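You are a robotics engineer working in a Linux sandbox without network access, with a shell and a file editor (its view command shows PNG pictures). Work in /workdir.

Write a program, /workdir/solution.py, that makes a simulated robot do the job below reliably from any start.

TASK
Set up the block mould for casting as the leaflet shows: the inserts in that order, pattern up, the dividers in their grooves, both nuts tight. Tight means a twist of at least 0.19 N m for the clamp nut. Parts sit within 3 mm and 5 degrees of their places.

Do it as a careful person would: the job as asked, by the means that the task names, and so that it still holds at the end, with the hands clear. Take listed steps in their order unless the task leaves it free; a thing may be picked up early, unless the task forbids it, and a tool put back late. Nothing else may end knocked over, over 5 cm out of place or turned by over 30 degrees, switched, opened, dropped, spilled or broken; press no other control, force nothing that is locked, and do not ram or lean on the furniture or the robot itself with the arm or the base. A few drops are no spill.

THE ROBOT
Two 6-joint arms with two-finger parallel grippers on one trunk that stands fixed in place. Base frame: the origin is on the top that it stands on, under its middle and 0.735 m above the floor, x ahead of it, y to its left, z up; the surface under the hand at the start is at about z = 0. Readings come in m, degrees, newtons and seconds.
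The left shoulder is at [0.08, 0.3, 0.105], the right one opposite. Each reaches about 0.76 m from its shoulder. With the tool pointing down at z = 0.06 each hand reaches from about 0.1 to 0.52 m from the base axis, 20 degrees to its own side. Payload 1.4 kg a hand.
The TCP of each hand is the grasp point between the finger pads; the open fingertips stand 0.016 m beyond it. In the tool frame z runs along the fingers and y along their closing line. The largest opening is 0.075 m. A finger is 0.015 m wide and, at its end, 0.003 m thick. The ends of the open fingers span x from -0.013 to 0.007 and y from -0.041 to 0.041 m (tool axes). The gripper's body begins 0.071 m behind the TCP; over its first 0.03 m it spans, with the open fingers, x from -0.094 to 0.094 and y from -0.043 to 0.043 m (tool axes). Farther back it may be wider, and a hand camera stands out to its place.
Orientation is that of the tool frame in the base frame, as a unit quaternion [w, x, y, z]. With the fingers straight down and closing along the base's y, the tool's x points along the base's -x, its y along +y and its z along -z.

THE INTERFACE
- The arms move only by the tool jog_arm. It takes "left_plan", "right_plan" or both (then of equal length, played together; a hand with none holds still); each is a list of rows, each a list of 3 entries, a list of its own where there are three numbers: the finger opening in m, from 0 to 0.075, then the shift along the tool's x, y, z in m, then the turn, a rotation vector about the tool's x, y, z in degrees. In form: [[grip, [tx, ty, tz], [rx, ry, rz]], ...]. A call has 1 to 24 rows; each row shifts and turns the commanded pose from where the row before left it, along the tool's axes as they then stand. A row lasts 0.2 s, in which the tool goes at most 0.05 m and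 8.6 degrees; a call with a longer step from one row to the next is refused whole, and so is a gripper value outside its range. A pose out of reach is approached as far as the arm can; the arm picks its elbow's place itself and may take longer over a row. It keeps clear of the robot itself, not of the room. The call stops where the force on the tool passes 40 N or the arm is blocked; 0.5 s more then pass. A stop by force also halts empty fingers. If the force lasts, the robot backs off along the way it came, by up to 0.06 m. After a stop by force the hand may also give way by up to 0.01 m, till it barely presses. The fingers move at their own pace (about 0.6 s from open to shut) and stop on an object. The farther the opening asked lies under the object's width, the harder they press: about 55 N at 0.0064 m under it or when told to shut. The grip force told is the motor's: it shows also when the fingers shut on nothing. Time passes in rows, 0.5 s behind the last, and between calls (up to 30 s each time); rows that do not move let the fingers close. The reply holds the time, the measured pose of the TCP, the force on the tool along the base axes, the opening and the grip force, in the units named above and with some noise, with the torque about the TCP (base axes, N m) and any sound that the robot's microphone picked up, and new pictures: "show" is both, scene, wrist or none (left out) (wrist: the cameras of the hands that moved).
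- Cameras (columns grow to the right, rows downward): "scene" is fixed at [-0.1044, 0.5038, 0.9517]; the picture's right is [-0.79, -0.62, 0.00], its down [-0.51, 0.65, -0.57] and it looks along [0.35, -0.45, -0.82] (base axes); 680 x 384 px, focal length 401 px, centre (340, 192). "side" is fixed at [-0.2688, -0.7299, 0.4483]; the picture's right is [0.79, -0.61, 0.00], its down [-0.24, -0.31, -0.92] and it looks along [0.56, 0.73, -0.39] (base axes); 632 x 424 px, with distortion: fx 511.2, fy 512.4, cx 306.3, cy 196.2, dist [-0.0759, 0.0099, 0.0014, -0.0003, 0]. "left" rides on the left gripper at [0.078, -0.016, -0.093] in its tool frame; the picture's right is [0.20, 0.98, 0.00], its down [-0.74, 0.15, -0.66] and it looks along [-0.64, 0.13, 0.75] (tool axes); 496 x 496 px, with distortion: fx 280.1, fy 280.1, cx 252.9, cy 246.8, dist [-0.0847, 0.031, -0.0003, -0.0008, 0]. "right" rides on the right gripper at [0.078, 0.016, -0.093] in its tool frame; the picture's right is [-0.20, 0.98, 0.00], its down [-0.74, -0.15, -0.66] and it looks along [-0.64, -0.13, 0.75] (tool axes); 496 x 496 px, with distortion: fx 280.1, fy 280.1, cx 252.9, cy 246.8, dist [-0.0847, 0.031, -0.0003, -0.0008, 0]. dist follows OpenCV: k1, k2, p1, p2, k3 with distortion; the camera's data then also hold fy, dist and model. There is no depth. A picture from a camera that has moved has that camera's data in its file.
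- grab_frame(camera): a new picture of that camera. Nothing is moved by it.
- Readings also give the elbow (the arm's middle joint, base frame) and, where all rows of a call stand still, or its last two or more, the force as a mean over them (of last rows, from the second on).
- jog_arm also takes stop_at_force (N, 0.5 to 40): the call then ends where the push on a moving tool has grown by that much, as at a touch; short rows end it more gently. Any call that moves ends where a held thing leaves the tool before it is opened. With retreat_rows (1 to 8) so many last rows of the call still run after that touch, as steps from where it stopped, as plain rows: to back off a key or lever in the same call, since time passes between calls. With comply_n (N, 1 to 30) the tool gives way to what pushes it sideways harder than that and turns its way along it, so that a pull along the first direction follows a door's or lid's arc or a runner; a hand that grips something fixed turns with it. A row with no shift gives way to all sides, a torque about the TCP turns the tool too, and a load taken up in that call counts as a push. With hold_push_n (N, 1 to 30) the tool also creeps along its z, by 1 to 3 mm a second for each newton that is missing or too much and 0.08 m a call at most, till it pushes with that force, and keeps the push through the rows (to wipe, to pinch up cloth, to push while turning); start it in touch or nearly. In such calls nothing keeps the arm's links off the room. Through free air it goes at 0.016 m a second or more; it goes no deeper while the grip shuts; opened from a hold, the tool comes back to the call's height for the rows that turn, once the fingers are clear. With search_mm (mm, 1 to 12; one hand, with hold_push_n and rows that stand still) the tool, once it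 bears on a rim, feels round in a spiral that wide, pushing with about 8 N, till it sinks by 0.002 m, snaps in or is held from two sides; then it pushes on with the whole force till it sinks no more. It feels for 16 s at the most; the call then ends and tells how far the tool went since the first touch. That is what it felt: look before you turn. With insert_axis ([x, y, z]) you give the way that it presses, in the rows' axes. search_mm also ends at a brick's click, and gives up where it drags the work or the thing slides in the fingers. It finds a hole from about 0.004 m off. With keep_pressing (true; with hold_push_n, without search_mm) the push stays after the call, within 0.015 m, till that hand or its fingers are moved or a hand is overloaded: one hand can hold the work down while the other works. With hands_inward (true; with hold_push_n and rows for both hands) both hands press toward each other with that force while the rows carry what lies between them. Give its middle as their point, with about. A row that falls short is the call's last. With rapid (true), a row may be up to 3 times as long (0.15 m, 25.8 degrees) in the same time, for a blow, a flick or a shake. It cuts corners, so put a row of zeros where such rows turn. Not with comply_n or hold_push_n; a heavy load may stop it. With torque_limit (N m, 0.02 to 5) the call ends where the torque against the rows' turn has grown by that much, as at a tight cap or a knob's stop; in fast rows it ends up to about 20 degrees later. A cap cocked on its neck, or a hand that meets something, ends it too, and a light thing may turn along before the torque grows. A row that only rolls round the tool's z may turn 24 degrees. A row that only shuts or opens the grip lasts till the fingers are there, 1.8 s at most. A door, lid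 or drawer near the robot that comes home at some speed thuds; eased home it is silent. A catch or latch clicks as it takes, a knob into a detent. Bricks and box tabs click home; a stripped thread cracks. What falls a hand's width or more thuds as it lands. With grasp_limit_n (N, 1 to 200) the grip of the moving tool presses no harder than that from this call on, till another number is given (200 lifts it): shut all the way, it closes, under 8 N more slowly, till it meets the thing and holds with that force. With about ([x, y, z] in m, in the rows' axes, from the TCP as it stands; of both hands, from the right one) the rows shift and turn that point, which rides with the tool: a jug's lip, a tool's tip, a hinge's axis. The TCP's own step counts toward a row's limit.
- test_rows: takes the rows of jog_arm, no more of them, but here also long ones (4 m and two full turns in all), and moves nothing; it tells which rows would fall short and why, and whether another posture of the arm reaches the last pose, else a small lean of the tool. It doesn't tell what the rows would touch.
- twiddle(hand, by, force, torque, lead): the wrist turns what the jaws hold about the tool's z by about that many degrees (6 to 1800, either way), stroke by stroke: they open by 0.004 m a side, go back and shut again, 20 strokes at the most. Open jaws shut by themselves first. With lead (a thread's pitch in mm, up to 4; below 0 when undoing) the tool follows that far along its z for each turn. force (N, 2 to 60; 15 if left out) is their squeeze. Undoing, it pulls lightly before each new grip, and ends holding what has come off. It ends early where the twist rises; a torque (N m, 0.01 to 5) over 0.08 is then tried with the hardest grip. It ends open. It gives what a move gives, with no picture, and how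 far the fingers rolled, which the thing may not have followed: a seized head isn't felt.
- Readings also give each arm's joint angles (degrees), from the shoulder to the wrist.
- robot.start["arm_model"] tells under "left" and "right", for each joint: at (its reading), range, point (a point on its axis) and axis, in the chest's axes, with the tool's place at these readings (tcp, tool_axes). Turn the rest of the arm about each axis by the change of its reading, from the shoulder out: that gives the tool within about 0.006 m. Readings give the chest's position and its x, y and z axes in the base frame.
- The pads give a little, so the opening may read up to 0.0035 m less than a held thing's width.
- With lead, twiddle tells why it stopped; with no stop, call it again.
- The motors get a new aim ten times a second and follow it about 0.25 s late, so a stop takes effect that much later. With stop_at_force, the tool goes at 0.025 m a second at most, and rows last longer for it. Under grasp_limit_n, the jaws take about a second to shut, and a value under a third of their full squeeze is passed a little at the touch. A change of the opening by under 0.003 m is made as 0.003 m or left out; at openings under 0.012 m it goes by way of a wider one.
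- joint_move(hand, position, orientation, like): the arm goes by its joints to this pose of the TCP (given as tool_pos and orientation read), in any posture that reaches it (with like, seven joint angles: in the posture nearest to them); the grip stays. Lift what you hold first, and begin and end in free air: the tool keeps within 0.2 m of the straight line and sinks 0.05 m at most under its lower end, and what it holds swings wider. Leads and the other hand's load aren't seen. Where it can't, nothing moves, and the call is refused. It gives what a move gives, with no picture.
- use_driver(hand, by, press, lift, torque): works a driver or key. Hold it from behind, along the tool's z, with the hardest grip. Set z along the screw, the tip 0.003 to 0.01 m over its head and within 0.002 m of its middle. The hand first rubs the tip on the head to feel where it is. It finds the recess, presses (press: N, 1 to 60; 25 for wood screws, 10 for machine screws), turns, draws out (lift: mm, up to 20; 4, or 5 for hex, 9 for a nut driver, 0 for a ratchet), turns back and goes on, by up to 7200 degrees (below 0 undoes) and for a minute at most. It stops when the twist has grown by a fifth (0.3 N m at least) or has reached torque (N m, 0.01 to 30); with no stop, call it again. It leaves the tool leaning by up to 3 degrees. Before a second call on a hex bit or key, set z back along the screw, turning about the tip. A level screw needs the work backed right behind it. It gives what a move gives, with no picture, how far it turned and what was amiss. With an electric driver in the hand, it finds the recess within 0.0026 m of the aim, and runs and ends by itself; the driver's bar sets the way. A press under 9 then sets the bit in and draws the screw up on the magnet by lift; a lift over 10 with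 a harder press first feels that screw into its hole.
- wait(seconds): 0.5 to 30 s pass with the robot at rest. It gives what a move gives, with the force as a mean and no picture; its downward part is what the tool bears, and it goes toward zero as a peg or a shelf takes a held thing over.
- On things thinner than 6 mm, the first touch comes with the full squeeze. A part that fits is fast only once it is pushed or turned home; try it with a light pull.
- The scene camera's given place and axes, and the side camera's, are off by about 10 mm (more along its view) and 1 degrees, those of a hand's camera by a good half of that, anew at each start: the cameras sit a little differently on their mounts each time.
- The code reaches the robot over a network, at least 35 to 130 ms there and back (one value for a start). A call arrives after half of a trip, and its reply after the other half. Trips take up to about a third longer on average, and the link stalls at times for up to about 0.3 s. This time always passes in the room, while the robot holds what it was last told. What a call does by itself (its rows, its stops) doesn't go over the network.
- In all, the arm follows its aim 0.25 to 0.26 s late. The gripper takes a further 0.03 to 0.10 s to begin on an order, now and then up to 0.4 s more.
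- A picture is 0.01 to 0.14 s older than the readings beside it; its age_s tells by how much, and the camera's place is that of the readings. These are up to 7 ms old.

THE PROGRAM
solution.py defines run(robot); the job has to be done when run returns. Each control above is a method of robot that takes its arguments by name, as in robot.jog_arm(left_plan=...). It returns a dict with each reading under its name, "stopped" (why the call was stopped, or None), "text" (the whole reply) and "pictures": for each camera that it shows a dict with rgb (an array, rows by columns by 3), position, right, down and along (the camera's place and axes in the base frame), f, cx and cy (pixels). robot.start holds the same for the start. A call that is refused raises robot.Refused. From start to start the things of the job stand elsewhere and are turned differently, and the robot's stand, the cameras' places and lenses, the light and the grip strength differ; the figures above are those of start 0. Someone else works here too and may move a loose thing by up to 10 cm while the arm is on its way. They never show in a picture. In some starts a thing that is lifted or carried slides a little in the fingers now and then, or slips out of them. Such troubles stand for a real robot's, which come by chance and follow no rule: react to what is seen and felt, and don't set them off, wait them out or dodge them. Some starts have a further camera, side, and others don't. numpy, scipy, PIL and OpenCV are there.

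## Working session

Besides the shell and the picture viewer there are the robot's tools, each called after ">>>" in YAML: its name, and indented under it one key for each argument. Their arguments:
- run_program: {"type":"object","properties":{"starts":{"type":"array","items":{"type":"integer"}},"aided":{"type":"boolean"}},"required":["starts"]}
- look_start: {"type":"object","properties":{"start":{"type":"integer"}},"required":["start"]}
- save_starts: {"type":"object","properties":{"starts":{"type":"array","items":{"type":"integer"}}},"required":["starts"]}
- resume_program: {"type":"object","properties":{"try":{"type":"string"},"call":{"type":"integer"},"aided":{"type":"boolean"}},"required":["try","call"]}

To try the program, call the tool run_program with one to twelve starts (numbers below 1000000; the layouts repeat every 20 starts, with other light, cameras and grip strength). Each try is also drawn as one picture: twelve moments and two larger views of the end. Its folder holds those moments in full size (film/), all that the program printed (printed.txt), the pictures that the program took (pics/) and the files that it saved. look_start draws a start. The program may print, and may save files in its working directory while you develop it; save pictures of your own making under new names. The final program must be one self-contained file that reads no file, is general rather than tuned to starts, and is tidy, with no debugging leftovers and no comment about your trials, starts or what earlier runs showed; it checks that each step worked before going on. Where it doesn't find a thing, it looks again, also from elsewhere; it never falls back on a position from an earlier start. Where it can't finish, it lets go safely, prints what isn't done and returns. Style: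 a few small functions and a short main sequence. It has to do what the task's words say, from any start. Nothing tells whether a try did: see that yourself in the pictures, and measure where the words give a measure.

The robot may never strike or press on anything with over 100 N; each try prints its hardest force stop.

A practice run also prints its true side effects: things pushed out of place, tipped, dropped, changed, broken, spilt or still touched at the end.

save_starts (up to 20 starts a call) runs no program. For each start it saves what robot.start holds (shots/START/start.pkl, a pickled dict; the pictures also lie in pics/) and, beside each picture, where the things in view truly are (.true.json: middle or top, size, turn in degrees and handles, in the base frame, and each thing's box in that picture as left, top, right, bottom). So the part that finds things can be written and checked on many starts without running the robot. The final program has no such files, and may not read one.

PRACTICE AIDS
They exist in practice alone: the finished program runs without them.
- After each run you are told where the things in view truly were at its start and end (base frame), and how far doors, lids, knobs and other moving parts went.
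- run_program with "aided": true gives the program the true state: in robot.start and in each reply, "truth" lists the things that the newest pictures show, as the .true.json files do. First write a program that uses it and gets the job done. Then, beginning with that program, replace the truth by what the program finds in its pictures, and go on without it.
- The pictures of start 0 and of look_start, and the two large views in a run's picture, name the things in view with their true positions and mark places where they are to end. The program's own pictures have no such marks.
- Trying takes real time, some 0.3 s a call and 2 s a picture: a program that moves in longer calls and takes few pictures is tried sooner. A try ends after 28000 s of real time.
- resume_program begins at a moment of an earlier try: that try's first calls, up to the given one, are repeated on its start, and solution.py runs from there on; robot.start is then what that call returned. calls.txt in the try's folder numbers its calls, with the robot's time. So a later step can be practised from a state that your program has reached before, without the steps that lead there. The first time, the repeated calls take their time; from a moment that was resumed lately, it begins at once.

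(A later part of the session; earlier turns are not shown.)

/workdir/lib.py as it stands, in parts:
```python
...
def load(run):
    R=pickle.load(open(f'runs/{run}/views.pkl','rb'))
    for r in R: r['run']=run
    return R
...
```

```bash
cd /workdir; cat src/g_plan.py src/h_act.py dev/devlog.py dev/common.py dev/m1.py lib.py ov.py build.py
```

```text
# ---------------------------------------------------------------- choosing a grasp

ROOM_TO_GRASP, ROOM_TO_RELEASE = 18 * MM, 4 * MM


def strain(arm, poses, lift):
    """How hard hand poses, and the way straight up from them, are on the arm; infinite out of reach."""
    margin = np.minimum(arm.margin(arm.solve(poses)), arm.margin(arm.solve(shift(z=lift) @ poses)))
    return np.where(margin > 3, 6 / np.maximum(margin, 3), np.inf)


def crowding(arm, pose, opening, obstacles):
    """How near the hand comes to things at a pose and on the way down to it; infinite where it would touch."""
    room = gap(arm.body(opening), shift(z=np.array([0, 12, 30]) * MM) @ pose, obstacles)
    return np.inf if room < 0.3 * MM else 3 * max(0.0, 1 - room / (7 * MM))


def direct_moves(cell, kind, pose, goal):
    """The cost of carrying a part straight to its goal, by arm, twin of the goal and grasp."""
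    targets = goal @ kind.twins[:, None] @ kind.grasps
    return np.array([kind.awkward + strain(arm, pose @ kind.grasps, 30 * MM) + strain(arm, targets, kind.sink + 6 * MM)
                     for arm in cell.arms])


def best_move(cell, part, costs, targets):
    """Of the cheapest carries (by arm, target and grasp), the one that also leaves the hand most room."""
    kind, best = part.kind, (np.inf, None, None, None)
    at_start, at_end, picks = cell.obstacles(), cell.obstacles(part), {}
    for index in np.argsort(costs, axis=None)[:150]:
        a, t, g = np.unravel_index(index, costs.shape)
        if costs[a, t, g] + 0.7 >= best[0]:
            break
        arm, grasp = cell.arms[a], kind.grasps[g]
        if (a, g) not in picks:
            picks[a, g] = costs[a, t, g] * 0 + crowding(arm, part.pose @ grasp, kind.width + ROOM_TO_GRASP, at_start)
        if costs[a, t, g] + picks[a, g] < best[0]:
            cost = costs[a, t, g] + picks[a, g] + crowding(arm, targets[t] @ grasp, kind.width + ROOM_TO_RELEASE, at_end)
            best = min(best, (cost, arm, grasp, targets[t]), key=lambda move: move[0])
    return best


# ---------------------------------------------------------------- taking and setting down

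TIPS = np.array([[0, -0.02, 0.016], [0, 0.02, 0.016]])


def glance(cell, arm, part):
    """Looks at the part in the hand; gives its pose in the hand."""
    expected = inv(arm.pose) @ part.pose
    view = cell.look(arm, part)
    pose, fit = measure(view, part.kind, arm.pose @ expected, spread(2, 0.6, 2, 1, 3, 1), pivot=arm.pose @ FINGERTIP)
    DEV.log("   held fit %.2f" % fit, "opening", arm.opening)  #dev
    part.pose = pose
    return inv(arm.pose) @ pose


def pick(cell, arm, part, grasp):
    kind = part.kind
    above = shift(z=part.shape.dots[:, 2].max() + 14 * MM - (part.pose @ grasp @ FINGERTIP)[2, 3])
    arm.grip = kind.width + ROOM_TO_GRASP
    travel(cell, arm, arm.solve(above @ part.pose @ grasp))
    view = cell.look(arm)
    tilt = 1.5 if kind.length > 0.055 else 6
    part.pose, fit = measure(view, kind, part.pose, spread(5, 5, 3, tilt, tilt, 3), cell.others(part) + BOARD.at(cell.plate))
    DEV.log("  pick fit %.2f" % fit)  #dev
    target = part.pose @ grasp
    if arm.miss(above @ target, TIPS) > 3 * MM:
        arm.glide(above @ target)
    arm.glide(target)
    DEV.log("  glide miss", arm.miss(target, TIPS))  #dev
    arm.settle(target, TIPS, 1.2 * MM, 2)
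    held = inv(arm.pose) @ part.pose
    arm.set_grip(0.0)
    DEV.log("  closed", arm.opening, arm.reply[arm.side + "_gripper_force"])  #dev
    arm.glide(shift(z=25 * MM) @ arm.pose)
    part.pose = arm.pose @ inv(grasp)
    DEV.log("  in hand", to_step(grasp @ glance(cell, arm, part)) * U, "expected", to_step(grasp @ held) * U)  #dev


def carry_over(cell, arm, part, pose, tolerance):
    """Brings the held part to a pose by eye."""
    held = inv(arm.pose) @ part.pose
    travel(cell, arm, arm.solve(shift(z=5 * MM) @ pose @ inv(held)), part)
    for _ in range(4):
        held = glance(cell, arm, part)
        points = carry(held, part.kind.shape.dots[part.kind.shape.dots[:, 2] < MM])
        DEV.log("  off", to_step(inv(pose) @ part.pose) * U, round(arm.miss(pose @ inv(held), points) * 1e3, 2))  #dev
        if arm.miss(pose @ inv(held), points) < 1.5 * tolerance:
            break
        arm.settle(pose @ inv(held), points, tolerance)
        part.pose = arm.pose @ held
    return held
import pickle,time
class Dev:
    def __init__(s): s.views=[];s.f=None;s.robot=None;s.tag=''
    def log(s,*a):
        if s.f is None: s.f=open('log.txt','w')
        print(*a,file=s.f,flush=True)
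    def view(s,arm,view,picture):
        p={k:v for k,v in picture.items() if k!='rgb'}
        view.n=len(s.views)
        cv2.imwrite('v%03d.png'%view.n,picture['rgb'][...,::-1])
        s.views.append(dict(n=view.n,side=arm.side,picture=p,camera=view.camera.copy(),pose=arm.pose,joints=arm.joints,reading=arm.reading,opening=arm.opening,tag=s.tag,truth=arm.reply.get('truth'),time=arm.reply['time_s'],errors=arm.errors.copy(),matches=[]))
        view.rec=s.views[-1]
    quiet=False
    def match(s,view,name,m,shape,hiders):
        if s.quiet or not hasattr(view,'rec') or 'run' in view.rec: return
        L=view.lines(shape,hiders)
        view.rec['matches'].append((name,view.pixels(L.mean(1)).astype(np.float32) if len(L) else np.zeros((0,2)),m.share))
        s.log('   v%d %s n%d %.2f'%(view.n,name,m.count,m.share),m.step*m.spread*U,'+-',m.doubt*U)
    def save(s,cell,name):
        st=dict(plate=cell.plate,parts=[(KINDS.index(p.kind),p.pose,p.fit,p.placed) for p in cell.parts],arms=[{k:v for k,v in vars(a).items() if k not in('robot',)} for a in cell.arms],extra={k:v for k,v in vars(cell).items() if k not in('plate','parts','arms')})
        pickle.dump(st,open('ck%d.pkl'%s.robot.calls,'wb'));s.log('CHECKPOINT',name,'call',s.robot.calls,'t',max(a.reply['time_s'] for a in cell.arms))
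    def restore(s,robot,path):
        st=pickle.load(open(path,'rb'));c=Cell.__new__(Cell);c.plate=st['plate'];c.parts=[];c.arms=[];vars(c).update(st['extra'])
        for k,pose,fit,placed in st['parts']:
            c.parts.append(Part(KINDS[k],pose,fit));c.parts[-1].placed=placed
        for d in st['arms']:
            a=Arm.__new__(Arm);vars(a).update(d);a.robot=robot;c.arms.append(a)
        return c
    def jog(s,arm,rows,options):
        r=arm.reply
        if r['stopped'] or options: s.log('  jog',arm.side,len(rows),options,'stop',r['stopped'],'F',r[arm.side+'_contact_force'],'t',r['time_s'])
        if 'out of reach' in r['text']: s.log('  OUT OF REACH',arm.side,arm.joints)
    def dump(s): pickle.dump(s.views,open('views.pkl','wb'))
DEV=Dev()
np.set_printoptions(precision=2,suppress=True,linewidth=170)
U=np.array([1e3,1e3,1e3,1,1,1])
KINDS=INSERTS+[RAIL,DIVIDER,BAR,NUT]
class Counter:
    def __init__(s,robot): s._r=robot;s.calls=0;s.start=robot.start;s.Refused=robot.Refused
    def __getattr__(s,n):
        f=getattr(s._r,n)
        def g(**k):
            s.calls+=1;return f(**k)
        return g
def goals(c):
    P=c.plate;m=lambda x,y,z:P@shift(x*MM,y*MM,z*MM)
    return [(k,m(0,y,-4)) for k,y in zip(INSERTS,POCKETS_Y)]+[(RAIL,m(38,0,0)),(RAIL,m(-38,0,0)@HALF_TURN)]+[(DIVIDER,m(0,y,0)) for y in GROOVES_Y]+[(BAR,m(x,0,40)) for x in(38,-38)]+[(NUT,m(x,0,48)) for x in(38,-38)]
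KN={'flower insert':INSERTS[0],'pyramid insert':INSERTS[1],'ring insert':INSERTS[2],'grooved rail':RAIL,'clamp bar':BAR,'clamp nut':NUT,'divider':DIVIDER}
def truth_setup(robot):
    c=Cell(robot);tr=robot.start['truth'];pickle.dump(tr,open('truth.pkl','wb'))
    b=[t for t in tr if t['name']=='mould base'][0]['centre'];c.plate=shift(b[0],b[1],PLATE_TOP)
    for t in tr:
        if t['name'] in KN:
            k=KN[t['name']];c.parts.append(Part(k,shift(*t['centre'])@turn('z',t['yaw']+(-90 if k is RAIL else 90))@inv(k.middle)))
    for A in c.arms: park(c,A)
    for A in c.arms:
        ok=False
        for yaws,d in (((0,20,-20),.27),((55,35,20),.24),((-55,-35,-20),.24),((0,20,-20),.19)):
            q=next(viewpoints(c,A,c.plate[:3,3],d,yaws),None)
            if q is None: continue
            A.fix=np.eye(4);travel(c,A,q)
            ok=ok or A.find_mount()
            c.look(A)
        park(c,A)
    return c
def choose(c,kind,goal):
    moves=[(best_move(c,p,direct_moves(c,kind,p.pose,goal),goal@kind.twins),p) for p in c.parts if p.kind is kind and not p.placed]
    (cost,arm,grasp,target),part=min(moves,key=lambda m:m[0][0])
    DEV.log('PLAN',kind.name,cost,arm and arm.side,grasp is not None and (to_step(grasp)*U))
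    return part,arm,grasp,target
def run(robot):
    c=truth_setup(robot);DEV.save(c,'setup')
    last=None
    for kind,goal in goals(c)[:3]:
        part,arm,grasp,target=choose(c,kind,goal)
        if last not in(None,arm): park(c,last)
        last=arm
        pick(c,arm,part,grasp)
        held=carry_over(c,arm,part,shift(z=kind.sink+2.5*MM)@target,.5*MM)
        DEV.save(c,'over '+kind.name)
        rep=lambda t:DEV.log('  ',t,to_step(inv(target)@arm.pose@held)*U,arm.reply[arm.side+'_contact_force'])
        arm.glide(shift(z=-1*MM)@target@inv(held),2*MM);rep('down')
        part.pose=arm.pose@held;held=glance(c,arm,part);rep('seen')
        arm.set_grip(kind.width+5*MM);rep('open')
        arm.glide(shift(z=35*MM)@arm.pose)
        v=c.look(arm);part.pose,fit=measure(v,kind,target,spread(1,1,2,2,2,1),c.others(part)+PLATE.at(c.plate));part.placed=True
        DEV.log('RESULT',kind.name,round(fit,2),to_step(inv(target)@part.pose)*U)
        DEV.save(c,'placed '+kind.name)
import glob,pickle,time,sys,os
for _f in sorted(glob.glob('/workdir/src/[a-y]_*.py')): exec(compile(open(_f).read(),_f,'exec'))
from mont import mont
np.set_printoptions(precision=2,suppress=True,linewidth=150)
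def cam_of(p):
    T=shift(*p['position']);T[:3,:3]=Rotation.from_matrix(np.array([p['right'],p['down'],p['along']]).T).as_matrix();return T
def tool_of(r,s):
    T=shift(*r[s+'_tool_pos']);T[:3,:3]=Rotation.from_quat(np.roll(r[s+'_orientation'],-1)).as_matrix();return T
def oldviews(path):
    log=pickle.load(open(path,'rb'));out=[];last=None
    for s,r in log:
        if 'left_tool_pos' in r: last=r
        if 'taken' in r:
            p=r['pictures'][s];T=tool_of(last,s)
            v=View(p,cam_of(p),hand_shape(last[s+'_width']).at(T));v.tool=T;v.side=s;v.w=last[s+'_width'];v.truth=r.get('truth');v.reading=last
            out.append(v)
    return out
def draw(v,shapes,hiders=Shape(),z=2,gamma=.7,crop=None):
    im=(255*(v.rgb[...,::-1].clip(0,255)/255)**gamma).astype(np.uint8)
    im=cv2.resize(im,None,fx=z,fy=z,interpolation=cv2.INTER_CUBIC)
    allp=[]
    for k,s in enumerate(shapes):
        L=v.lines(s,hiders)
        if len(L)==0: continue
        P=(v.pixels(L.mean(1))+.5)*z-.5;allp.append(P)
        for p in P: cv2.circle(im,tuple(int(x) for x in np.rint(p*8)),6,[(0,255,0),(255,255,0),(0,255,255),(255,0,255)][k%4],-1,cv2.LINE_AA,3)
    if crop and allp:
        c=(allp[0].min(0)+allp[0].max(0))/2;h=crop*z//2
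        x,y=np.clip(c-h,0,SIZE*z-2*h).astype(int);im=im[y:y+2*h,x:x+2*h]
    return im
exec(open('/workdir/dev/devlog.py').read())
def load(run):
    R=pickle.load(open(f'runs/{run}/views.pkl','rb'))
    for r in R: r['run']=run
    return R
def mkview(r,camera=None):
    p=dict(r['picture']);p['rgb']=cv2.imread('runs/%s/v%03d.png'%(r['run'],r['n']))[...,::-1].copy()
    cam=r['camera'] if camera is None else camera
    pose=cam@inv(r['camera'])@r['pose']
    v=View(p,cam,hand_shape(r['opening']).at(pose));v.pose=pose;v.rec=r;v.n=r['n']
    return v
"""ov.py run cols zoom crop n n n : overlay the logged matches"""
from lib import *
R=load(sys.argv[1]);z=float(sys.argv[3]);crop=int(sys.argv[4]);ims=[]
for n in sys.argv[5:]:
    r=R[int(n)];v=mkview(r)
    im=cv2.resize((255*(v.rgb[...,::-1].clip(0,255)/255)**.7).astype(np.uint8),None,fx=z,fy=z,interpolation=cv2.INTER_CUBIC)
    for k,(name,P,sh) in enumerate(r['matches']):
        for p in (P+.5)*z-.5: cv2.circle(im,tuple(int(x) for x in np.rint(p*8)),5,(0,255,0) if name=='fixture' else [(255,255,0),(0,255,255),(255,0,255)][k%3],-1,cv2.LINE_AA,3)
    if crop:
        c=v.pixels(carry(r['pose'],np.array([[0,0,.025]])))[0]*z;h=int(crop*z/2);x,y=np.clip(c-h,0,SIZE*z-2*h).astype(int);im=im[y:y+2*h,x:x+2*h].copy()
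    else: im=im[:int(420*z)].copy()
    cv2.putText(im,n,(4,16),0,.6,(255,255,255),2);ims.append(im)
mont(ims,int(sys.argv[2]))
"""build.py [dev main file | final]"""
import sys,glob,re
arg=sys.argv[1] if len(sys.argv)>1 else None
files=sorted(glob.glob('src/[a-y]_*.py'))
s=''.join(open(f).read() for f in files)
if arg=='final':
    s+=open('src/z_main.py').read()
    s=''.join(l for l in s.splitlines(True) if '#dev' not in l)
else:
    s+=open('src/z_main.py').read() if glob.glob('src/z_main.py') else ''
    s+='\n'+open('dev/devlog.py').read()
    s+='\n'+open('dev/common.py').read()
    if arg: s+='\n'+open(arg).read()
    s+='''
_run=run
def run(robot):
    robot=DEV.robot=Counter(robot)
    try: _run(robot)
    finally: DEV.dump()
'''
open('solution.py','w').write(s)
compile(s,'solution.py','exec');print(len(s.splitlines()),'lines')
```

```bash
cd /workdir; mkdir -p bak; cp -r src bak/src_1909; ls runs | tail -8; sed -n '/PLAN/,$p' runs/010_start3/log.txt | cut -c1-220
```

```text
008_start15
008_start7
008_start8
009_start3
010_start10
010_start17
010_start18
010_start3
PLAN flower insert 2.6462123046666663 left [  0.     2.69  22.4  123.66 123.66  -7.56]
  travel left 2 clear 32 [-60.71 -29.28 141.64  55.21  -2.19 -34.14]
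   v10 flower insert n125 0.91 [-3.59 -1.06 -1.08 -0.73 -1.91 -0.24] +- [0.22 0.1  0.3  0.64 0.44 0.35]
  pick fit 0.75
  glide miss 0.0007260356971788834
  closed 0.0458 50.4
   v11 flower insert n84 0.79 [-1.49  0.37  3.74 -0.08  3.1   1.  ] +- [0.26 0.19 0.37 0.6  0.32 0.42]
   held fit 0.46 opening 0.0458
  in hand [ 0.39 -1.58 -3.57  3.1  -0.2  -0.98] expected [ 0.44 -0.58 -0.08 -0.04 -0.36 -0.07]
  travel left 3 clear 29 [-49.48  23.8   89.37  52.68   8.41  39.46]
   v12 fixture n300 0.71 [ 1.84 -3.08  0.54  0.01  0.02 -0.19] +- [0.04 0.05 0.11 0.05 0.07 0.04]
   v12 flower insert n72 0.68 [-0.14 -0.14 -1.64  0.63 -2.94  0.27] +- [0.31 0.16 0.36 0.51 0.27 0.35]
   held fit 0.65 opening 0.0458
  off [ 2.2  -2.13  8.14 -2.87  0.54 -0.58] 9.97
   settle 2.69 [-0.54  0.4  -2.31  0.33  0.18  0.01] lag [ 0.04 -0.22 -0.07  0.03  0.05  0.04]
   settle 2.09 [-0.07  0.44  1.96 -0.17  0.02 -0.05] lag [-0.02 -0.02 -0.03 -0.13 -0.04 -0.05]
   settle 1.51 [ 0.38 -0.8  -1.14 -0.08 -0.07 -0.05] lag [ 0.   -0.12 -0.07  0.08 -0.04 -0.05]
   v13 fixture n258 0.67 [-0.94 -1.43 -0.57 -0.11  0.12  0.2 ] +- [0.04 0.05 0.1  0.05 0.07 0.04]
   v13 flower insert n95 0.90 [-0.13  0.12  0.21  0.   -0.16  0.09] +- [0.25 0.14 0.31 0.49 0.26 0.33]
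   held fit 0.77 opening 0.0458
  off [ 1.89 -0.22 -1.98 -0.32  0.08  0.04] 2.86
   settle 1.98 [-0.86  0.85 -1.39  0.11  0.14  0.1 ] lag [-0.   -0.09 -0.34  0.2  -0.06  0.02]
   settle 0.92 [-0.16 -0.62  0.31 -0.13 -0.29 -0.2 ] lag [ 0.1   0.05 -0.49  0.41  0.03 -0.03]
   settle 1.81 [-0.45  0.26 -1.6   0.11  0.14  0.1 ] lag [ 0.1  -0.04 -0.63  0.52  0.01  0.05]
   v14 fixture n283 0.71 [ 0.72  0.29 -0.39 -0.07 -0.12 -0.04] +- [0.04 0.05 0.11 0.05 0.07 0.04]
   v14 flower insert n87 0.83 [ 0.44 -0.07 -0.48  0.22  0.14  0.02] +- [0.29 0.16 0.36 0.54 0.28 0.38]
   held fit 0.74 opening 0.0456
  off [-0.92  0.07 -1.5   0.38  0.42  0.01] 2.06
   settle 1.37 [ 0.76  0.76  0.77 -0.03  0.03  0.12] lag [-0.02 -0.01 -0.55  0.4  -0.03  0.01]
   settle 1.15 [-0.31 -0.29  1.04  0.14  0.01 -0.05] lag [ 0.05 -0.05 -0.32  0.15  0.04  0.04]
   settle 1.06 [-0.09  0.67  0.78 -0.03  0.02  0.12] lag [-0.    0.06 -0.36  0.08  0.02  0.08]
   v15 fixture n285 0.72 [-0.32  0.16  0.24  0.05  0.03  0.04] +- [0.04 0.05 0.11 0.05 0.07 0.04]
   v15 flower insert n71 0.68 [-0.2   0.09  0.52  0.31 -0.12 -0.15] +- [0.32 0.19 0.37 0.58 0.29 0.44]
   held fit 0.66 opening 0.0456
  off [-0.18  0.69  0.49 -0.18  0.31  0.27] 0.92
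   settle 1.04 [-0.59  0.7  -0.14  0.07  0.21 -0.07] lag [-0.03  0.08 -0.4  -0.03 -0.07  0.01]
   settle 0.79 [ 0.42  0.01 -0.58 -0.08 -0.12  0.11] lag [-0.06  0.11 -0.54  0.18 -0.04  0.05]
   settle 0.44 [-0.04 -0.38  0.22  0.08  0.03 -0.06] lag [-0.02  0.02 -0.39  0.05 -0.02  0.05]
CHECKPOINT over flower insert call 50 t 104.7
   down [ 1.4  -1.88  1.35 -0.5  -0.21  0.05] [0.1, 0.2, 0.2]
   v16 fixture n285 0.74 [ 0.12  0.13  0.71  0.04 -0.05 -0.03] +- [0.04 0.04 0.1  0.05 0.06 0.04]
   v16 flower insert n93 0.89 [-0.4  -0.    0.27  0.16 -0.53  0.08] +- [0.23 0.15 0.31 0.54 0.26 0.36]
   held fit 0.76 opening 0.0454
   seen [ 1.26 -2.42  1.88 -0.98 -0.12 -0.08] [0.1, 0.2, 0.2]
   open [ 1.19 -2.14  1.63 -0.81 -0.12  0.08] [0.6, -0.5, -0.5]
   v17 fixture n339 0.70 [-0.08  0.28 -1.73 -0.09  0.13 -0.08] +- [0.07 0.07 0.14 0.06 0.08 0.04]
   v17 flower insert n100 0.92 [ 0.44  0.5  -0.29 -0.23 -0.53  0.63] +- [0.13 0.34 0.4  0.41 0.69 0.33]
RESULT flower insert 0.85 [ 0.53  0.46 -0.29 -0.23 -0.53  0.63]
CHECKPOINT placed flower insert call 55 t 108.6
PLAN pyramid insert 3.1443007684483915 left [  -0.     -2.69   22.4  -123.66  123.66    7.56]
  travel left 3 clear 29 [ 27.7  -17.71 132.54  52.23   4.94  27.79]
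   v18 pyramid insert n97 0.81 [-4.69  8.74 -1.24  1.08 -0.39 -0.11] +- [0.32 0.12 0.38 0.63 0.36 0.33]
  pick fit 0.88
  glide miss 0.0013069533492903061
   settle 0.56 [-0.1   0.37  0.28  0.22 -0.07 -0.12] lag [ 0.    0.15 -0.43  0.09  0.08 -0.02]
  closed 0.0456 51.4
   v19 pyramid insert n69 0.66 [-2.51  0.42  2.7   0.48 -1.07  0.26] +- [0.3  0.22 0.34 0.64 0.3  0.47]
   held fit 0.66 opening 0.0456
  in hand [-0.36  2.94 -2.36  1.07 -0.44 -0.32] expected [ 0.46  0.07 -0.28 -0.07 -0.22  0.12]
  travel left 3 clear 20 [-51.96  36.32  70.38  63.33  -3.38 -51.84]
   v20 fixture n324 0.69 [-1.91  1.43  1.45  0.27 -0.99 -0.1 ] +- [0.05 0.05 0.12 0.05 0.11 0.03]
   v20 pyramid insert n60 0.58 [ 0.4   0.06 -0.2   0.31  0.68  0.06] +- [0.33 0.2  0.39 0.64 0.28 0.51]
   held fit 0.58 opening 0.0456
  off [ 1.55 -3.78  2.44 -1.91 -0.02 -0.22] 5.26
   settle 2.51 [-0.5  -0.01 -2.36 -0.    0.15  0.04] lag [ 0.    0.1  -0.72  0.37 -0.01  0.01]
   settle 1.32 [ 0.16 -0.47 -1.1   0.12 -0.2   0.03] lag [ 0.08  0.01 -0.75  0.49  0.16  0.1 ]
   settle 1.17 [ 0.89 -0.16  0.67 -0.13  0.17  0.05] lag [-0.04 -0.09 -0.48  0.33  0.    0.03]
   v21 fixture n327 0.70 [ 0.22 -0.29  0.    0.21  0.08 -0.08] +- [0.05 0.05 0.11 0.04 0.09 0.03]
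   v21 pyramid insert n62 0.59 [ 0.21 -0.08 -0.17  0.16  0.12  0.17] +- [0.31 0.19 0.37 0.62 0.28 0.49]
   held fit 0.57 opening 0.0456
  off [-0.03  0.89  0.84 -0.17 -0.17 -0.22] 1.3
   settle 1.46 [-0.78  0.98 -0.66  0.06  0.03  0.  ] lag [-0.03  0.07 -0.85  0.49  0.02  0.04]
   settle 1.08 [-0.1   0.59 -0.56  0.29  0.14  0.13] lag [-0.04 -0.08 -0.7   0.27  0.07  0.11]
   settle 1.23 [-0.32 -0.81  0.69 -0.16 -0.1  -0.  ] lag [ 0.02 -0.01 -0.71  0.32  0.06  0.18]
   v22 fixture n323 0.69 [ 1.07 -0.19 -0.01 -0.08 -0.11  0.12] +- [0.04 0.05 0.11 0.04 0.09 0.03]
   v22 pyramid insert n63 0.60 [-0.01 -0.02  0.06  0.01  0.05  0.11] +- [0.33 0.2  0.38 0.63 0.28 0.48]
   held fit 0.58 opening 0.0456
  off [ 0.75  0.78  0.75 -0.01 -0.34 -0.01] 1.4
   settle 0.99 [ 0.19 -0.16 -0.86  0.01  0.13 -0.23] lag [-0.   -0.14 -0.64  0.34 -0.02 -0.01]
   settle 0.86 [-0.26 -0.06  0.73 -0.1  -0.13  0.1 ] lag [ 0.03  0.01 -0.76  0.42  0.01  0.09]
   settle 3.78 [ 1.55 -0.77  2.87 -0.22 -0.48  0.2 ] lag [ 0.02  0.15 -0.5   0.34  0.19  0.21]
   v23 fixture n323 0.70 [-0.12 -0.16  0.2  -0.07 -0.05  0.07] +- [0.05 0.05 0.11 0.04 0.09 0.03]
   v23 pyramid insert n64 0.60 [-0.12 -0.08  0.15  0.14 -0.02  0.26] +- [0.32 0.19 0.38 0.61 0.28 0.47]
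   held fit 0.58 opening 0.0456
  off [ 0.83  1.76  2.95  0.49 -0.47 -0.03] 3.88
   settle 2.28 [-1.    0.4  -1.73  0.1   0.31  0.01] lag [ 0.02  0.08 -0.68  0.39  0.06  0.22]
   settle 2.62 [-0.63  1.2  -2.    0.22  0.22 -0.22] lag [-0.01  0.04 -0.95  0.51  0.03  0.04]
   settle 2.05 [ 1.06 -1.57  0.57 -0.   -0.15 -0.01] lag [ 0.04 -0.22 -0.43  0.31  0.11  0.08]
CHECKPOINT over pyramid insert call 84 t 179.8
   down [ 0.37  0.65  2.7   0.15 -0.01  0.1 ] [1.7, -1.5, 2.5]
   v24 fixture n303 0.66 [ 0.03  0.01 -0.33  0.08  0.07 -0.07] +- [0.04 0.05 0.1  0.04 0.09 0.03]
   v24 pyramid insert n83 0.79 [ 0.06  0.02 -0.07  0.13  0.06 -0.  ] +- [0.24 0.15 0.31 0.55 0.26 0.36]
   held fit 0.66 opening 0.0454
   seen [ 0.34  0.69  2.43  0.19 -0.1   0.03] [1.7, -1.5, 2.5]
   open [-0.03  0.29  0.56  0.08 -0.34  0.14] [0.6, -1.3, 0.2]
   v25 fixture n387 0.67 [-0.46  0.08 -0.6  -0.06  0.54  0.02] +- [0.07 0.06 0.12 0.05 0.08 0.03]
   v25 pyramid insert n82 0.76 [ 0.52 -0.23  1.1  -0.23  5.38  0.85] +- [0.35 0.12 0.41 0.57 0.34 0.31]
RESULT pyramid insert 0.8 [ 0.28 -0.32  1.14 -5.38 -0.23  0.85]
CHECKPOINT placed pyramid insert call 89 t 184.0
PLAN ring insert 2.782995559722388 left [  -0.     -2.69   22.4  -123.66  123.66    7.56]
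  travel left 3 clear 24 [-41.88  -1.57 119.51  49.52   5.17  33.13]
   v26 fixture n251 0.70 [ 0.9  -1.65  2.48 -1.14 -0.22 -0.15] +- [0.27 0.19 0.25 0.07 0.07 0.06]
   v26 ring insert n115 0.84 [ 0.19  0.47  1.02 -0.34  0.   -0.09] +- [0.14 0.27 0.37 0.35 0.65 0.31]
  pick fit 0.83
  glide miss 0.002069002234313446
   settle 1.59 [-0.3  -0.46  1.47 -0.16 -0.08  0.02] lag [ 0.09 -0.03 -0.36  0.17  0.07  0.15]
   settle 1.49 [-1.17  0.91 -0.25 -0.1   0.02  0.01] lag [ 0.07  0.21 -0.64  0.25  0.01  0.14]
  closed 0.0456 50.3
   v27 fixture n143 0.64 [-0.65 -0.   -2.22 -0.37  0.26  0.27] +- [0.61 0.19 0.28 0.08 0.1  0.06]
   v27 ring insert n68 0.65 [-3.78  0.57  2.46  0.82  0.2   0.67] +- [0.33 0.23 0.37 0.58 0.29 0.49]
   held fit 0.62 opening 0.0456
  in hand [-0.48  4.02 -1.98 -0.2  -0.73 -0.76] expected [-0.91  1.15  0.24 -0.09  0.04 -0.01]
  travel left 3 clear 24 [-59.9   47.73  51.04  67.47   2.8   29.51]
   v28 fixture n123 0.46 [-2.2  -1.61  0.04  0.9  -0.17 -0.19] +- [0.08 0.07 0.13 0.06 0.08 0.1 ]
   v28 ring insert n79 0.76 [-1.34 -0.22  1.34  0.67 -0.93  0.45] +- [0.32 0.15 0.38 0.51 0.28 0.41]
   held fit 0.65 opening 0.0456
  off [ 2.1   1.69  3.43  1.01 -0.69 -0.62] 4.99
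   settle 4.67 [-0.94  1.16 -4.    0.39  0.29 -0.27] lag [ 0.08  0.15 -1.18  0.51 -0.04 -0.03]
   settle 0.62 [ 0.23 -0.23  0.19 -0.17  0.05  0.24] lag [ 0.03  0.18 -1.19  0.58 -0.12  0.1 ]
   settle 1.04 [-0.05  0.58 -0.64  0.24 -0.04  0.07] lag [ 0.04  0.12 -1.2   0.52 -0.01  0.16]
   v29 fixture n127 0.47 [-2.17 -1.31 -0.46  0.99 -0.24 -0.38] +- [0.08 0.06 0.12 0.05 0.07 0.09]
   v29 ring insert n66 0.64 [-0.09 -0.01  0.01 -0.05 -0.24 -0.23] +- [0.36 0.16 0.44 0.54 0.3  0.42]
   held fit 0.59 opening 0.0454
  off [ 0.01 -0.55 -0.64  0.01  0.07  0.3 ] 0.93
   settle 3.37 [-1.29  0.57 -2.78  0.22  0.16 -0.2 ] lag [ 0.11  0.17 -1.75  0.82 -0.03  0.09]
   settle 3.04 [ 1.81 -0.44  2.07 -0.26 -0.14  0.15] lag [-0.01  0.11 -1.3   0.64 -0.05  0.07]
   settle 1.3 [-0.29  0.37 -1.06  0.14  0.09 -0.2 ] lag [-0.    0.08 -1.43  0.67 -0.06 -0.06]
   v30 fixture n128 0.48 [-2.42 -1.44 -0.24  1.05 -0.23 -0.29] +- [0.07 0.06 0.12 0.05 0.07 0.09]
   v30 ring insert n67 0.65 [-0.1   0.    0.13  0.02 -0.06  0.05] +- [0.35 0.18 0.43 0.59 0.3  0.47]
   held fit 0.60 opening 0.0454
  off [ 0.35 -0.31 -1.19 -0.08 -0.1  -0.25] 1.36
   settle 7.29 [ 0.34 -1.79  6.39 -0.72 -0.4   0.19] lag [ 0.05  0.39 -0.94  0.46 -0.05  0.12]
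   settle 3.42 [-0.05  0.96 -2.96  0.32  0.19  0.07] lag [ 0.01  0.26 -1.18  0.57 -0.05  0.13]
   settle 0.64 [-0.04 -0.42  0.3  -0.17  0.02  0.01] lag [ 0.    0.31 -1.22  0.66 -0.12  0.14]
   v31 fixture n128 0.48 [-1.88 -0.91 -0.16  1.08 -0.22 -0.32] +- [0.06 0.06 0.12 0.05 0.07 0.09]
   v31 ring insert n58 0.58 [-3.61  0.06  0.09 -0.33  6.07 -0.25] +- [0.44 0.18 0.57 0.53 0.42 0.51]
   held fit 0.61 opening 0.0454
  off [-0.15  3.02 -0.01 -5.9   0.17  0.43] 4.13
   settle 2.8 [-0.24 -1.68  1.83 -0.32 -0.01 -0.13] lag [ 0.06  0.3  -0.92  0.56 -0.24  0.12]
   settle 2.26 [ 0.95 -1.53 -0.9  -0.49 -0.16 -0.11] lag [ 0.03  0.36 -1.16  1.09 -0.34  0.02]
   settle 3.03 [-0.11 -1.08  2.53 -0.22 -0.25 -0.04] lag [ 0.12  0.47 -0.97  1.   -0.27  0.06]
CHECKPOINT over ring insert call 119 t 259.3
   down [-0.61  2.24  3.23  0.31  0.33  0.05] [1.1, -1.0, 5.1]
   v32 fixture n159 0.59 [-1.78 -1.19  0.78  1.19 -0.34 -0.22] +- [0.08 0.06 0.1  0.05 0.05 0.09]
   v32 ring insert n57 0.56 [-0.82  0.24  0.7  -0.78  0.75 -0.63] +- [0.43 0.16 0.54 0.49 0.36 0.39]
   held fit 0.43 opening 0.0454
   seen [-2.81  1.02  3.   -0.79  2.16  0.91] [1.1, -1.0, 5.1]
   open [-2.48  0.56  2.11 -0.72  2.06  0.99] [-0.7, 0.5, 0.9]
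   v33 fixture n230 0.68 [ 0.55  0.62 -0.64  0.17 -0.09  0.  ] +- [0.08 0.08 0.13 0.05 0.07 0.07]
   v33 ring insert n63 0.61 [ 1.7   2.48 -1.5   5.19 -0.   -0.19] +- [0.23 0.57 0.59 0.37 0.6  0.44]
RESULT ring insert 0.53 [-1.7  -3.29 -1.46 -5.19  0.   -0.19]
CHECKPOINT placed ring insert call 124 t 263.6
```

```bash
cd /workdir; ls runs/010_start3 | head -20; python3 -c "
import json,glob
d=json.load(open(glob.glob('shots/3/pics/*scene.true.json')[0]))
print(json.dumps(d)[:2500])"
```

```text
calls.txt
ck119.pkl
ck124.pkl
ck24.pkl
ck50.pkl
ck55.pkl
ck84.pkl
ck89.pkl
film
film.png
log.txt
pics
printed.txt
solution.py
truth.pkl
v000.png
v001.png
v002.png
v003.png
v004.png
{"time_s": 0.0, "things": [{"name": "flower insert", "centre": [0.131, 0.177, 0.01], "size": [0.049, 0.049, 0.019], "yaw": -26.0, "tilt": 0, "foot_top_z": [0.0, 0.019], "box": [311, 277, 341, 308]}, {"name": "pyramid insert", "centre": [0.234, 0.391, 0.019], "size": [0.049, 0.049, 0.019], "yaw": -180.0, "tilt": 0, "foot_top_z": [0.009, 0.028], "box": [195, 316, 232, 353]}, {"name": "ring insert", "centre": [0.276, 0.141, 0.019], "size": [0.049, 0.049, 0.019], "yaw": 105.0, "tilt": 0, "foot_top_z": [0.009, 0.028], "box": [273, 224, 303, 254]}, {"name": "grooved rail", "centre": [0.343, 0.376, 0.029], "size": [0.226, 0.022, 0.04], "yaw": 104.0, "tilt": 0, "foot_top_z": [0.009, 0.049], "box": [139, 250, 218, 347]}, {"name": "clamp bar", "centre": [0.38, -0.34, 0.021], "size": [0.226, 0.024, 0.008], "yaw": -91.0, "tilt": 0, "foot_top_z": [0.017, 0.025], "box": [354, 82, 411, 129]}, {"name": "grooved rail", "centre": [0.46, 0.246, 0.029], "size": [0.226, 0.022, 0.04], "yaw": 69.0, "tilt": 0, "foot_top_z": [0.009, 0.049], "box": [143, 200, 226, 248]}, {"name": "clamp bar", "centre": [0.44, -0.34, 0.021], "size":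 [0.226, 0.024, 0.008], "yaw": -89.0, "tilt": 0, "foot_top_z": [0.017, 0.025], "box": [338, 72, 394, 119]}, {"name": "divider", "centre": [0.26, -0.255, 0.029], "size": [0.006, 0.06, 0.04], "yaw": -90.0, "tilt": 0, "foot_top_z": [0.009, 0.049], "box": [390, 130, 411, 153]}, {"name": "divider", "centre": [0.26, -0.3, 0.029], "size": [0.006, 0.06, 0.04], "yaw": -90.0, "tilt": 0, "foot_top_z": [0.009, 0.049], "box": [400, 121, 421, 143]}, {"name": "divider", "centre": [0.26, -0.345, 0.029], "size": [0.006, 0.06, 0.04], "yaw": -90.0, "tilt": 0, "foot_top_z": [0.009, 0.049], "box": [410, 112, 431, 134]}, {"name": "divider", "centre": [0.26, -0.39, 0.029], "size": [0.006, 0.06, 0.04], "yaw": -90.0, "tilt": 0, "foot_top_z": [0.009, 0.049], "box": [419, 103, 441, 125]}, {"name": "clamp nut", "centre": [0.173, -0.476, 0.017], "size": [0.027, 0.027, 0.016], "yaw": 123.0, "tilt": 0, "foot_top_z": [0.009, 0.025]}, {"name": "clamp nut", "centre": [0.325, -0.298, 0.017], "size": [0.027, 0.027, 0.016], "yaw": 123.0, "tilt": 0, "foot_top_z": [0.009, 0.025], "box": [385, 118, 395, 128]}, {"name": "block mould work board", "centre": [0.35, -0.04, 0.011], "size": [0.9, 0.36, 0.021], "yaw": -90.0, "tilt": 0, "foot_top_z": [0.0, 0.021], "box": [120, 64, 458, 366]}, {"name": "mould base", "centre": [0.33, -0.04, 0.045], "size": [0.25, 0.14, 0.072], "yaw": -90.0, "tilt": 0, "fo
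```

```bash
cd /workdir; ls runs; cat dev/e2.py dev/e3.py dev/e4.py | cut -c1-200; for r in runs/00[3-7]*; do echo $r; wc -l $r/printed.txt; ls $r | tr '\n' ' '; done
```

```text
002_start3
003_start0
004_start0
005_start0
005_start21
006_start0
007_start0
008_start0
008_start1
008_start12
008_start15
008_start7
008_start8
009_start3
010_start10
010_start17
010_start18
010_start3
def pose(yaw,pitch): return rz(yaw)@ry(-pitch)@DOWN
def q6(A): return np.array(A.r[A.side+'_joint angles'])[[0,1,3,4,5,6]]
def safe_go(A,C,p,R,**kw):
    q0=q6(A); q1,m=C.ik(np.array(p),R)
    if m<1.5: print('unreach',p); return False
    n=int(max(2,np.abs(q1-q0).max()/5))
    rows=[];pc,Rc=A.p,A.R
    for i in range(1,n+1):
        a,B=C.fk(q0+(q1-q0)*i/n)
        rows.append([A.grip,list(map(float,Rc.T@(a-pc))),list(map(float,rv(Rc.T@B)))]);pc,Rc=a,B
    rows=[[g,[x/2 for x in t],[x/2 for x in w]] for g,t,w in rows for _ in range(2)] if max(np.linalg.norm(r[2]) for r in rows)>8.5 or max(np.linalg.norm(r[1]) for r in rows)>.049 else rows
    r=A.jog(rows)
    print(A.side,np.round(p,3),'err',np.round((A.p-p)*1000,1),np.round(rv(A.R@R.T),2),r['stopped'],r[A.side+'_contact_force'])
    return True
def view(A,C,X,yaw,pitch,dist,row=0.0):
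    R=pose(yaw,pitch)
    cam=np.array([0.078,0,-0.093]); d=np.array([-np.sin(np.radians(row)),0,np.cos(np.radians(row))])
    p=np.array(X)-R@(cam+d*dist)
    if p[2]<0.105: print('low',p); return
    if safe_go(A,C,p,R): A.pic()
def run(robot):
    L=Arm(robot,'left'); R=Arm(robot,'right')
    CL,CR=Chain(robot.start,'left'),Chain(robot.start,'right')
    T={t['name']:t for t in robot.start['truth']}
    b=np.array(T['mould base']['centre']); b[2]=0.03
    # small steps
    safe_go(L,CL,[0.33,0.2,0.13],pose(-20,15))
    for ax in range(3):
        for st in (0.0005,)*4+(-0.0005,)*6+(0.002,)*2+(-0.002,)*2:
            d=np.zeros(3);d[ax]=st;p0=L.p;R0=L.R
            L.jog([[0.075,list(map(float,L.R.T@d)),[0,0,0]]])
            print(ax,st*1000,np.round((L.p-p0)*1000,1),np.round(rv(L.R@R0.T),2),L.r['left_contact_force'],L.r['left_joint angles'])
    for A,C,sg in ((L,CL,1),(R,CR,-1)):
        for yaw,pitch,dist,row,dy in ((0,15,0.25,18,0),(-45,20,0.25,18,0),(-90,10,0.27,18,0),(-90,25,0.25,20,0),(-30,45,0.25,18,0),(0,25,0.21,15,0.06),(0,25,0.21,15,-0.03),(20,20,0.25,18,0),(-60,60,0.
            view(A,C,b+[0,dy*sg,0],yaw*sg,pitch,dist,row)
        safe_go(A,C,[0.33,0.3*sg,0.15],pose(0,15))
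    for t in robot.start['truth']:
        if t['name'] in ('grooved rail','ring insert','flower insert','pyramid insert'):
            c=np.array(t['centre']); A,C=(L,CL) if c[1]>0 else (R,CR)
            az=np.degrees(np.arctan2(c[1]-0.3*np.sign(c[1]),c[0]-0.06))
            for yaw,pitch,dist,row in ((az,15,0.2,20),(az+60,10,0.21,22),(az-60,10,0.21,22)):
                view(A,C,c,yaw,pitch,dist,row)
    for c in ([0.26,-0.27,0.03],[0.41,-0.29,0.02],[0.355,-0.449,0.011],[0.16,-0.415,0.01]):
        az=np.degrees(np.arctan2(c[1]+0.3,c[0]-0.06))
        for yaw,pitch,dist,row in ((az,15,0.2,20),(az+70,15,0.21,22),(az-70,15,0.21,22)):
            view(R,CR,c,yaw,pitch,dist,row)
    dump()
def pose(yaw,pitch): return rz(yaw)@ry(-pitch)@DOWN
def q6(A): return np.array(A.r[A.side+'_joint angles'])[[0,1,3,4,5,6]]
REC=[]
def run(robot):
    L=Arm(robot,'left'); C=Chain(robot.start,'left')
    p0=np.array([0.36,0.1,0.13]);R0=pose(-60,20)
    def jm(p,R):
        x,y,z,w=Rot.from_matrix(R).as_quat()
        t=L.r['time_s']
        r=robot.joint_move(hand='left',position=list(map(float,p)),orientation=[w,x,y,z]);L.take(r)

    jm(p0,R0)
    jm(p0,R0);jm(p0+[0.002,0,0],R0);jm(p0+[0.0,0,0.01],R0);jm(p0,R0)
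    q0,_=C.ik(p0,R0);st={'q':q0.copy()}
    def cmd(qs,tag):
        rows=[];pc,Rc=C.fk(st['q'])
        for q in qs:
            a,B=C.fk(q);rows.append([0.075,list(map(float,Rc.T@(a-pc))),list(map(float,rv(Rc.T@B)))]);pc,Rc=a,B
        st['q']=qs[-1].copy();L.jog(rows);REC.append((tag,np.array(qs),q6(L),L.p,L.R,L.r['left_contact_force'],L.r['time_s']))
    seq=list(np.arange(0.1,1.51,0.1))+list(np.arange(1.4,-1.51,-0.1))+list(np.arange(-1.4,0.01,0.1))
    for js in ([0,3],[1,4],[2,5]):
        for s in seq:
            q=q0.copy();q[js]+=s;cmd([q],'sweep%d'%js[0])
    rng=np.random.default_rng(0)
    for amp,n,hold in ((1.2,12,1),(1.2,20,1),(1.2,10,2),(0.6,12,1)):
        for k in range(8):
            qt=q0+rng.normal(0,0.3,6)
            cmd([qt+np.array([.5,1,1,.6,.6,.6])*[1,1,-1,1,1,1]*amp*(1-i/n)*(-1)**i for i in range(n+1) for _ in range(hold)],'dither%g_%d'%(amp,n))
    for k in range(16):
        qt=q0+rng.normal(0,1.0,6)
        cmd([(qt+st['q'])/2,qt],'step')
        cmd([qt]*3,'still')
    pickle.dump((robot.start,REC),open('rec.pkl','wb'))
def pose(yaw,pitch): return rz(yaw)@ry(-pitch)@DOWN
def q6(A): return np.array(A.r[A.side+'_joint angles'])[[0,1,3,4,5,6]]
def safe_go(A,C,p,R,**kw):
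    q0=q6(A); q1,m=C.ik(np.array(p),R)
    if m<1.5: print('unreach',p); return False
    n=int(max(2,np.abs(q1-q0).max()/5))
    rows=[];pc,Rc=A.p,A.R
    for i in range(1,n+1):
        a,B=C.fk(q0+(q1-q0)*i/n)
        rows.append([A.grip,list(map(float,Rc.T@(a-pc))),list(map(float,rv(Rc.T@B)))]);pc,Rc=a,B
    rows=[[g,[x/2 for x in t],[x/2 for x in w]] for g,t,w in rows for _ in range(2)] if max(np.linalg.norm(r[2]) for r in rows)>8.5 or max(np.linalg.norm(r[1]) for r in rows)>.049 else rows
    r=A.jog(rows)

    return True
def view(A,C,X,yaw,pitch,dist,row=0.0):
    R=pose(yaw,pitch)
    cam=np.array([0.078,0,-0.093]); d=np.array([-np.sin(np.radians(row)),0,np.cos(np.radians(row))])
    p=np.array(X)-R@(cam+d*dist)
    if p[2]<0.068: print('low',p); return
    if safe_go(A,C,p,R): A.pic()
def grip(A,w):
    A.grip=w; A.jog([[w,[0,0,0],[0,0,0]]]*3)
def run(robot):
    L=Arm(robot,'left'); R=Arm(robot,'right')
    CL,CR=Chain(robot.start,'left'),Chain(robot.start,'right')
    for A,C,sg in ((L,CL,1),(R,CR,-1)):
        safe_go(A,C,[0.48,0.04*sg,0.13],pose(-5*sg,40))
        for w in (0.075,0.05,0.025,0.0):
            grip(A,w);A.pic()
        safe_go(A,C,[0.33,0.3*sg,0.15],pose(0,15))
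    # the left hand seen by the right camera
    grip(R,0.075);grip(L,0.04)
    safe_go(R,CR,[0.30,-0.10,0.11],pose(75,45))
    for yaw in (0,-45,-90):
        safe_go(L,CL,[0.33,0.05,0.11],pose(yaw,5));L.pic();R.pic()
    grip(L,0.075)
    safe_go(R,CR,[0.33,-0.3,0.15],pose(0,15));safe_go(L,CL,[0.33,0.3,0.15],pose(0,15))
    for p,y,t in (([0.341,0.40,0.08],-85,0),([0.36,0.423,0.08],5,0),([0.341,0.45,0.08],95,0),([0.36,0.35,0.075],0,0)):
        if safe_go(L,CL,p,pose(y,t)): L.pic()
    for p,y,t in (([0.38,-0.25,0.07],90,0),([0.39,-0.23,0.07],0,0),([0.27,-0.27,0.08],0,0),([0.26,-0.26,0.08],90,0),([0.27,-0.27,0.08],45,10)):
        if safe_go(R,CR,p,pose(y,t)): R.pic()
    dump()
runs/003_start0
83 runs/003_start0/printed.txt
calls.txt film film.png log.pkl pics printed.txt solution.py runs/004_start0
94 runs/004_start0/printed.txt
calls.txt film film.png log.pkl pics printed.txt solution.py runs/005_start0
43 runs/005_start0/printed.txt
calls.txt film film.png pics printed.txt solution.py runs/005_start21
43 runs/005_start21/printed.txt
calls.txt film film.png pics printed.txt solution.py runs/006_start0
0 runs/006_start0/printed.txt
calls.txt film film.png pics printed.txt rec.pkl solution.py runs/007_start0
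0 runs/007_start0/printed.txt
calls.txt film film.png log.pkl pics printed.txt solution.py 
```

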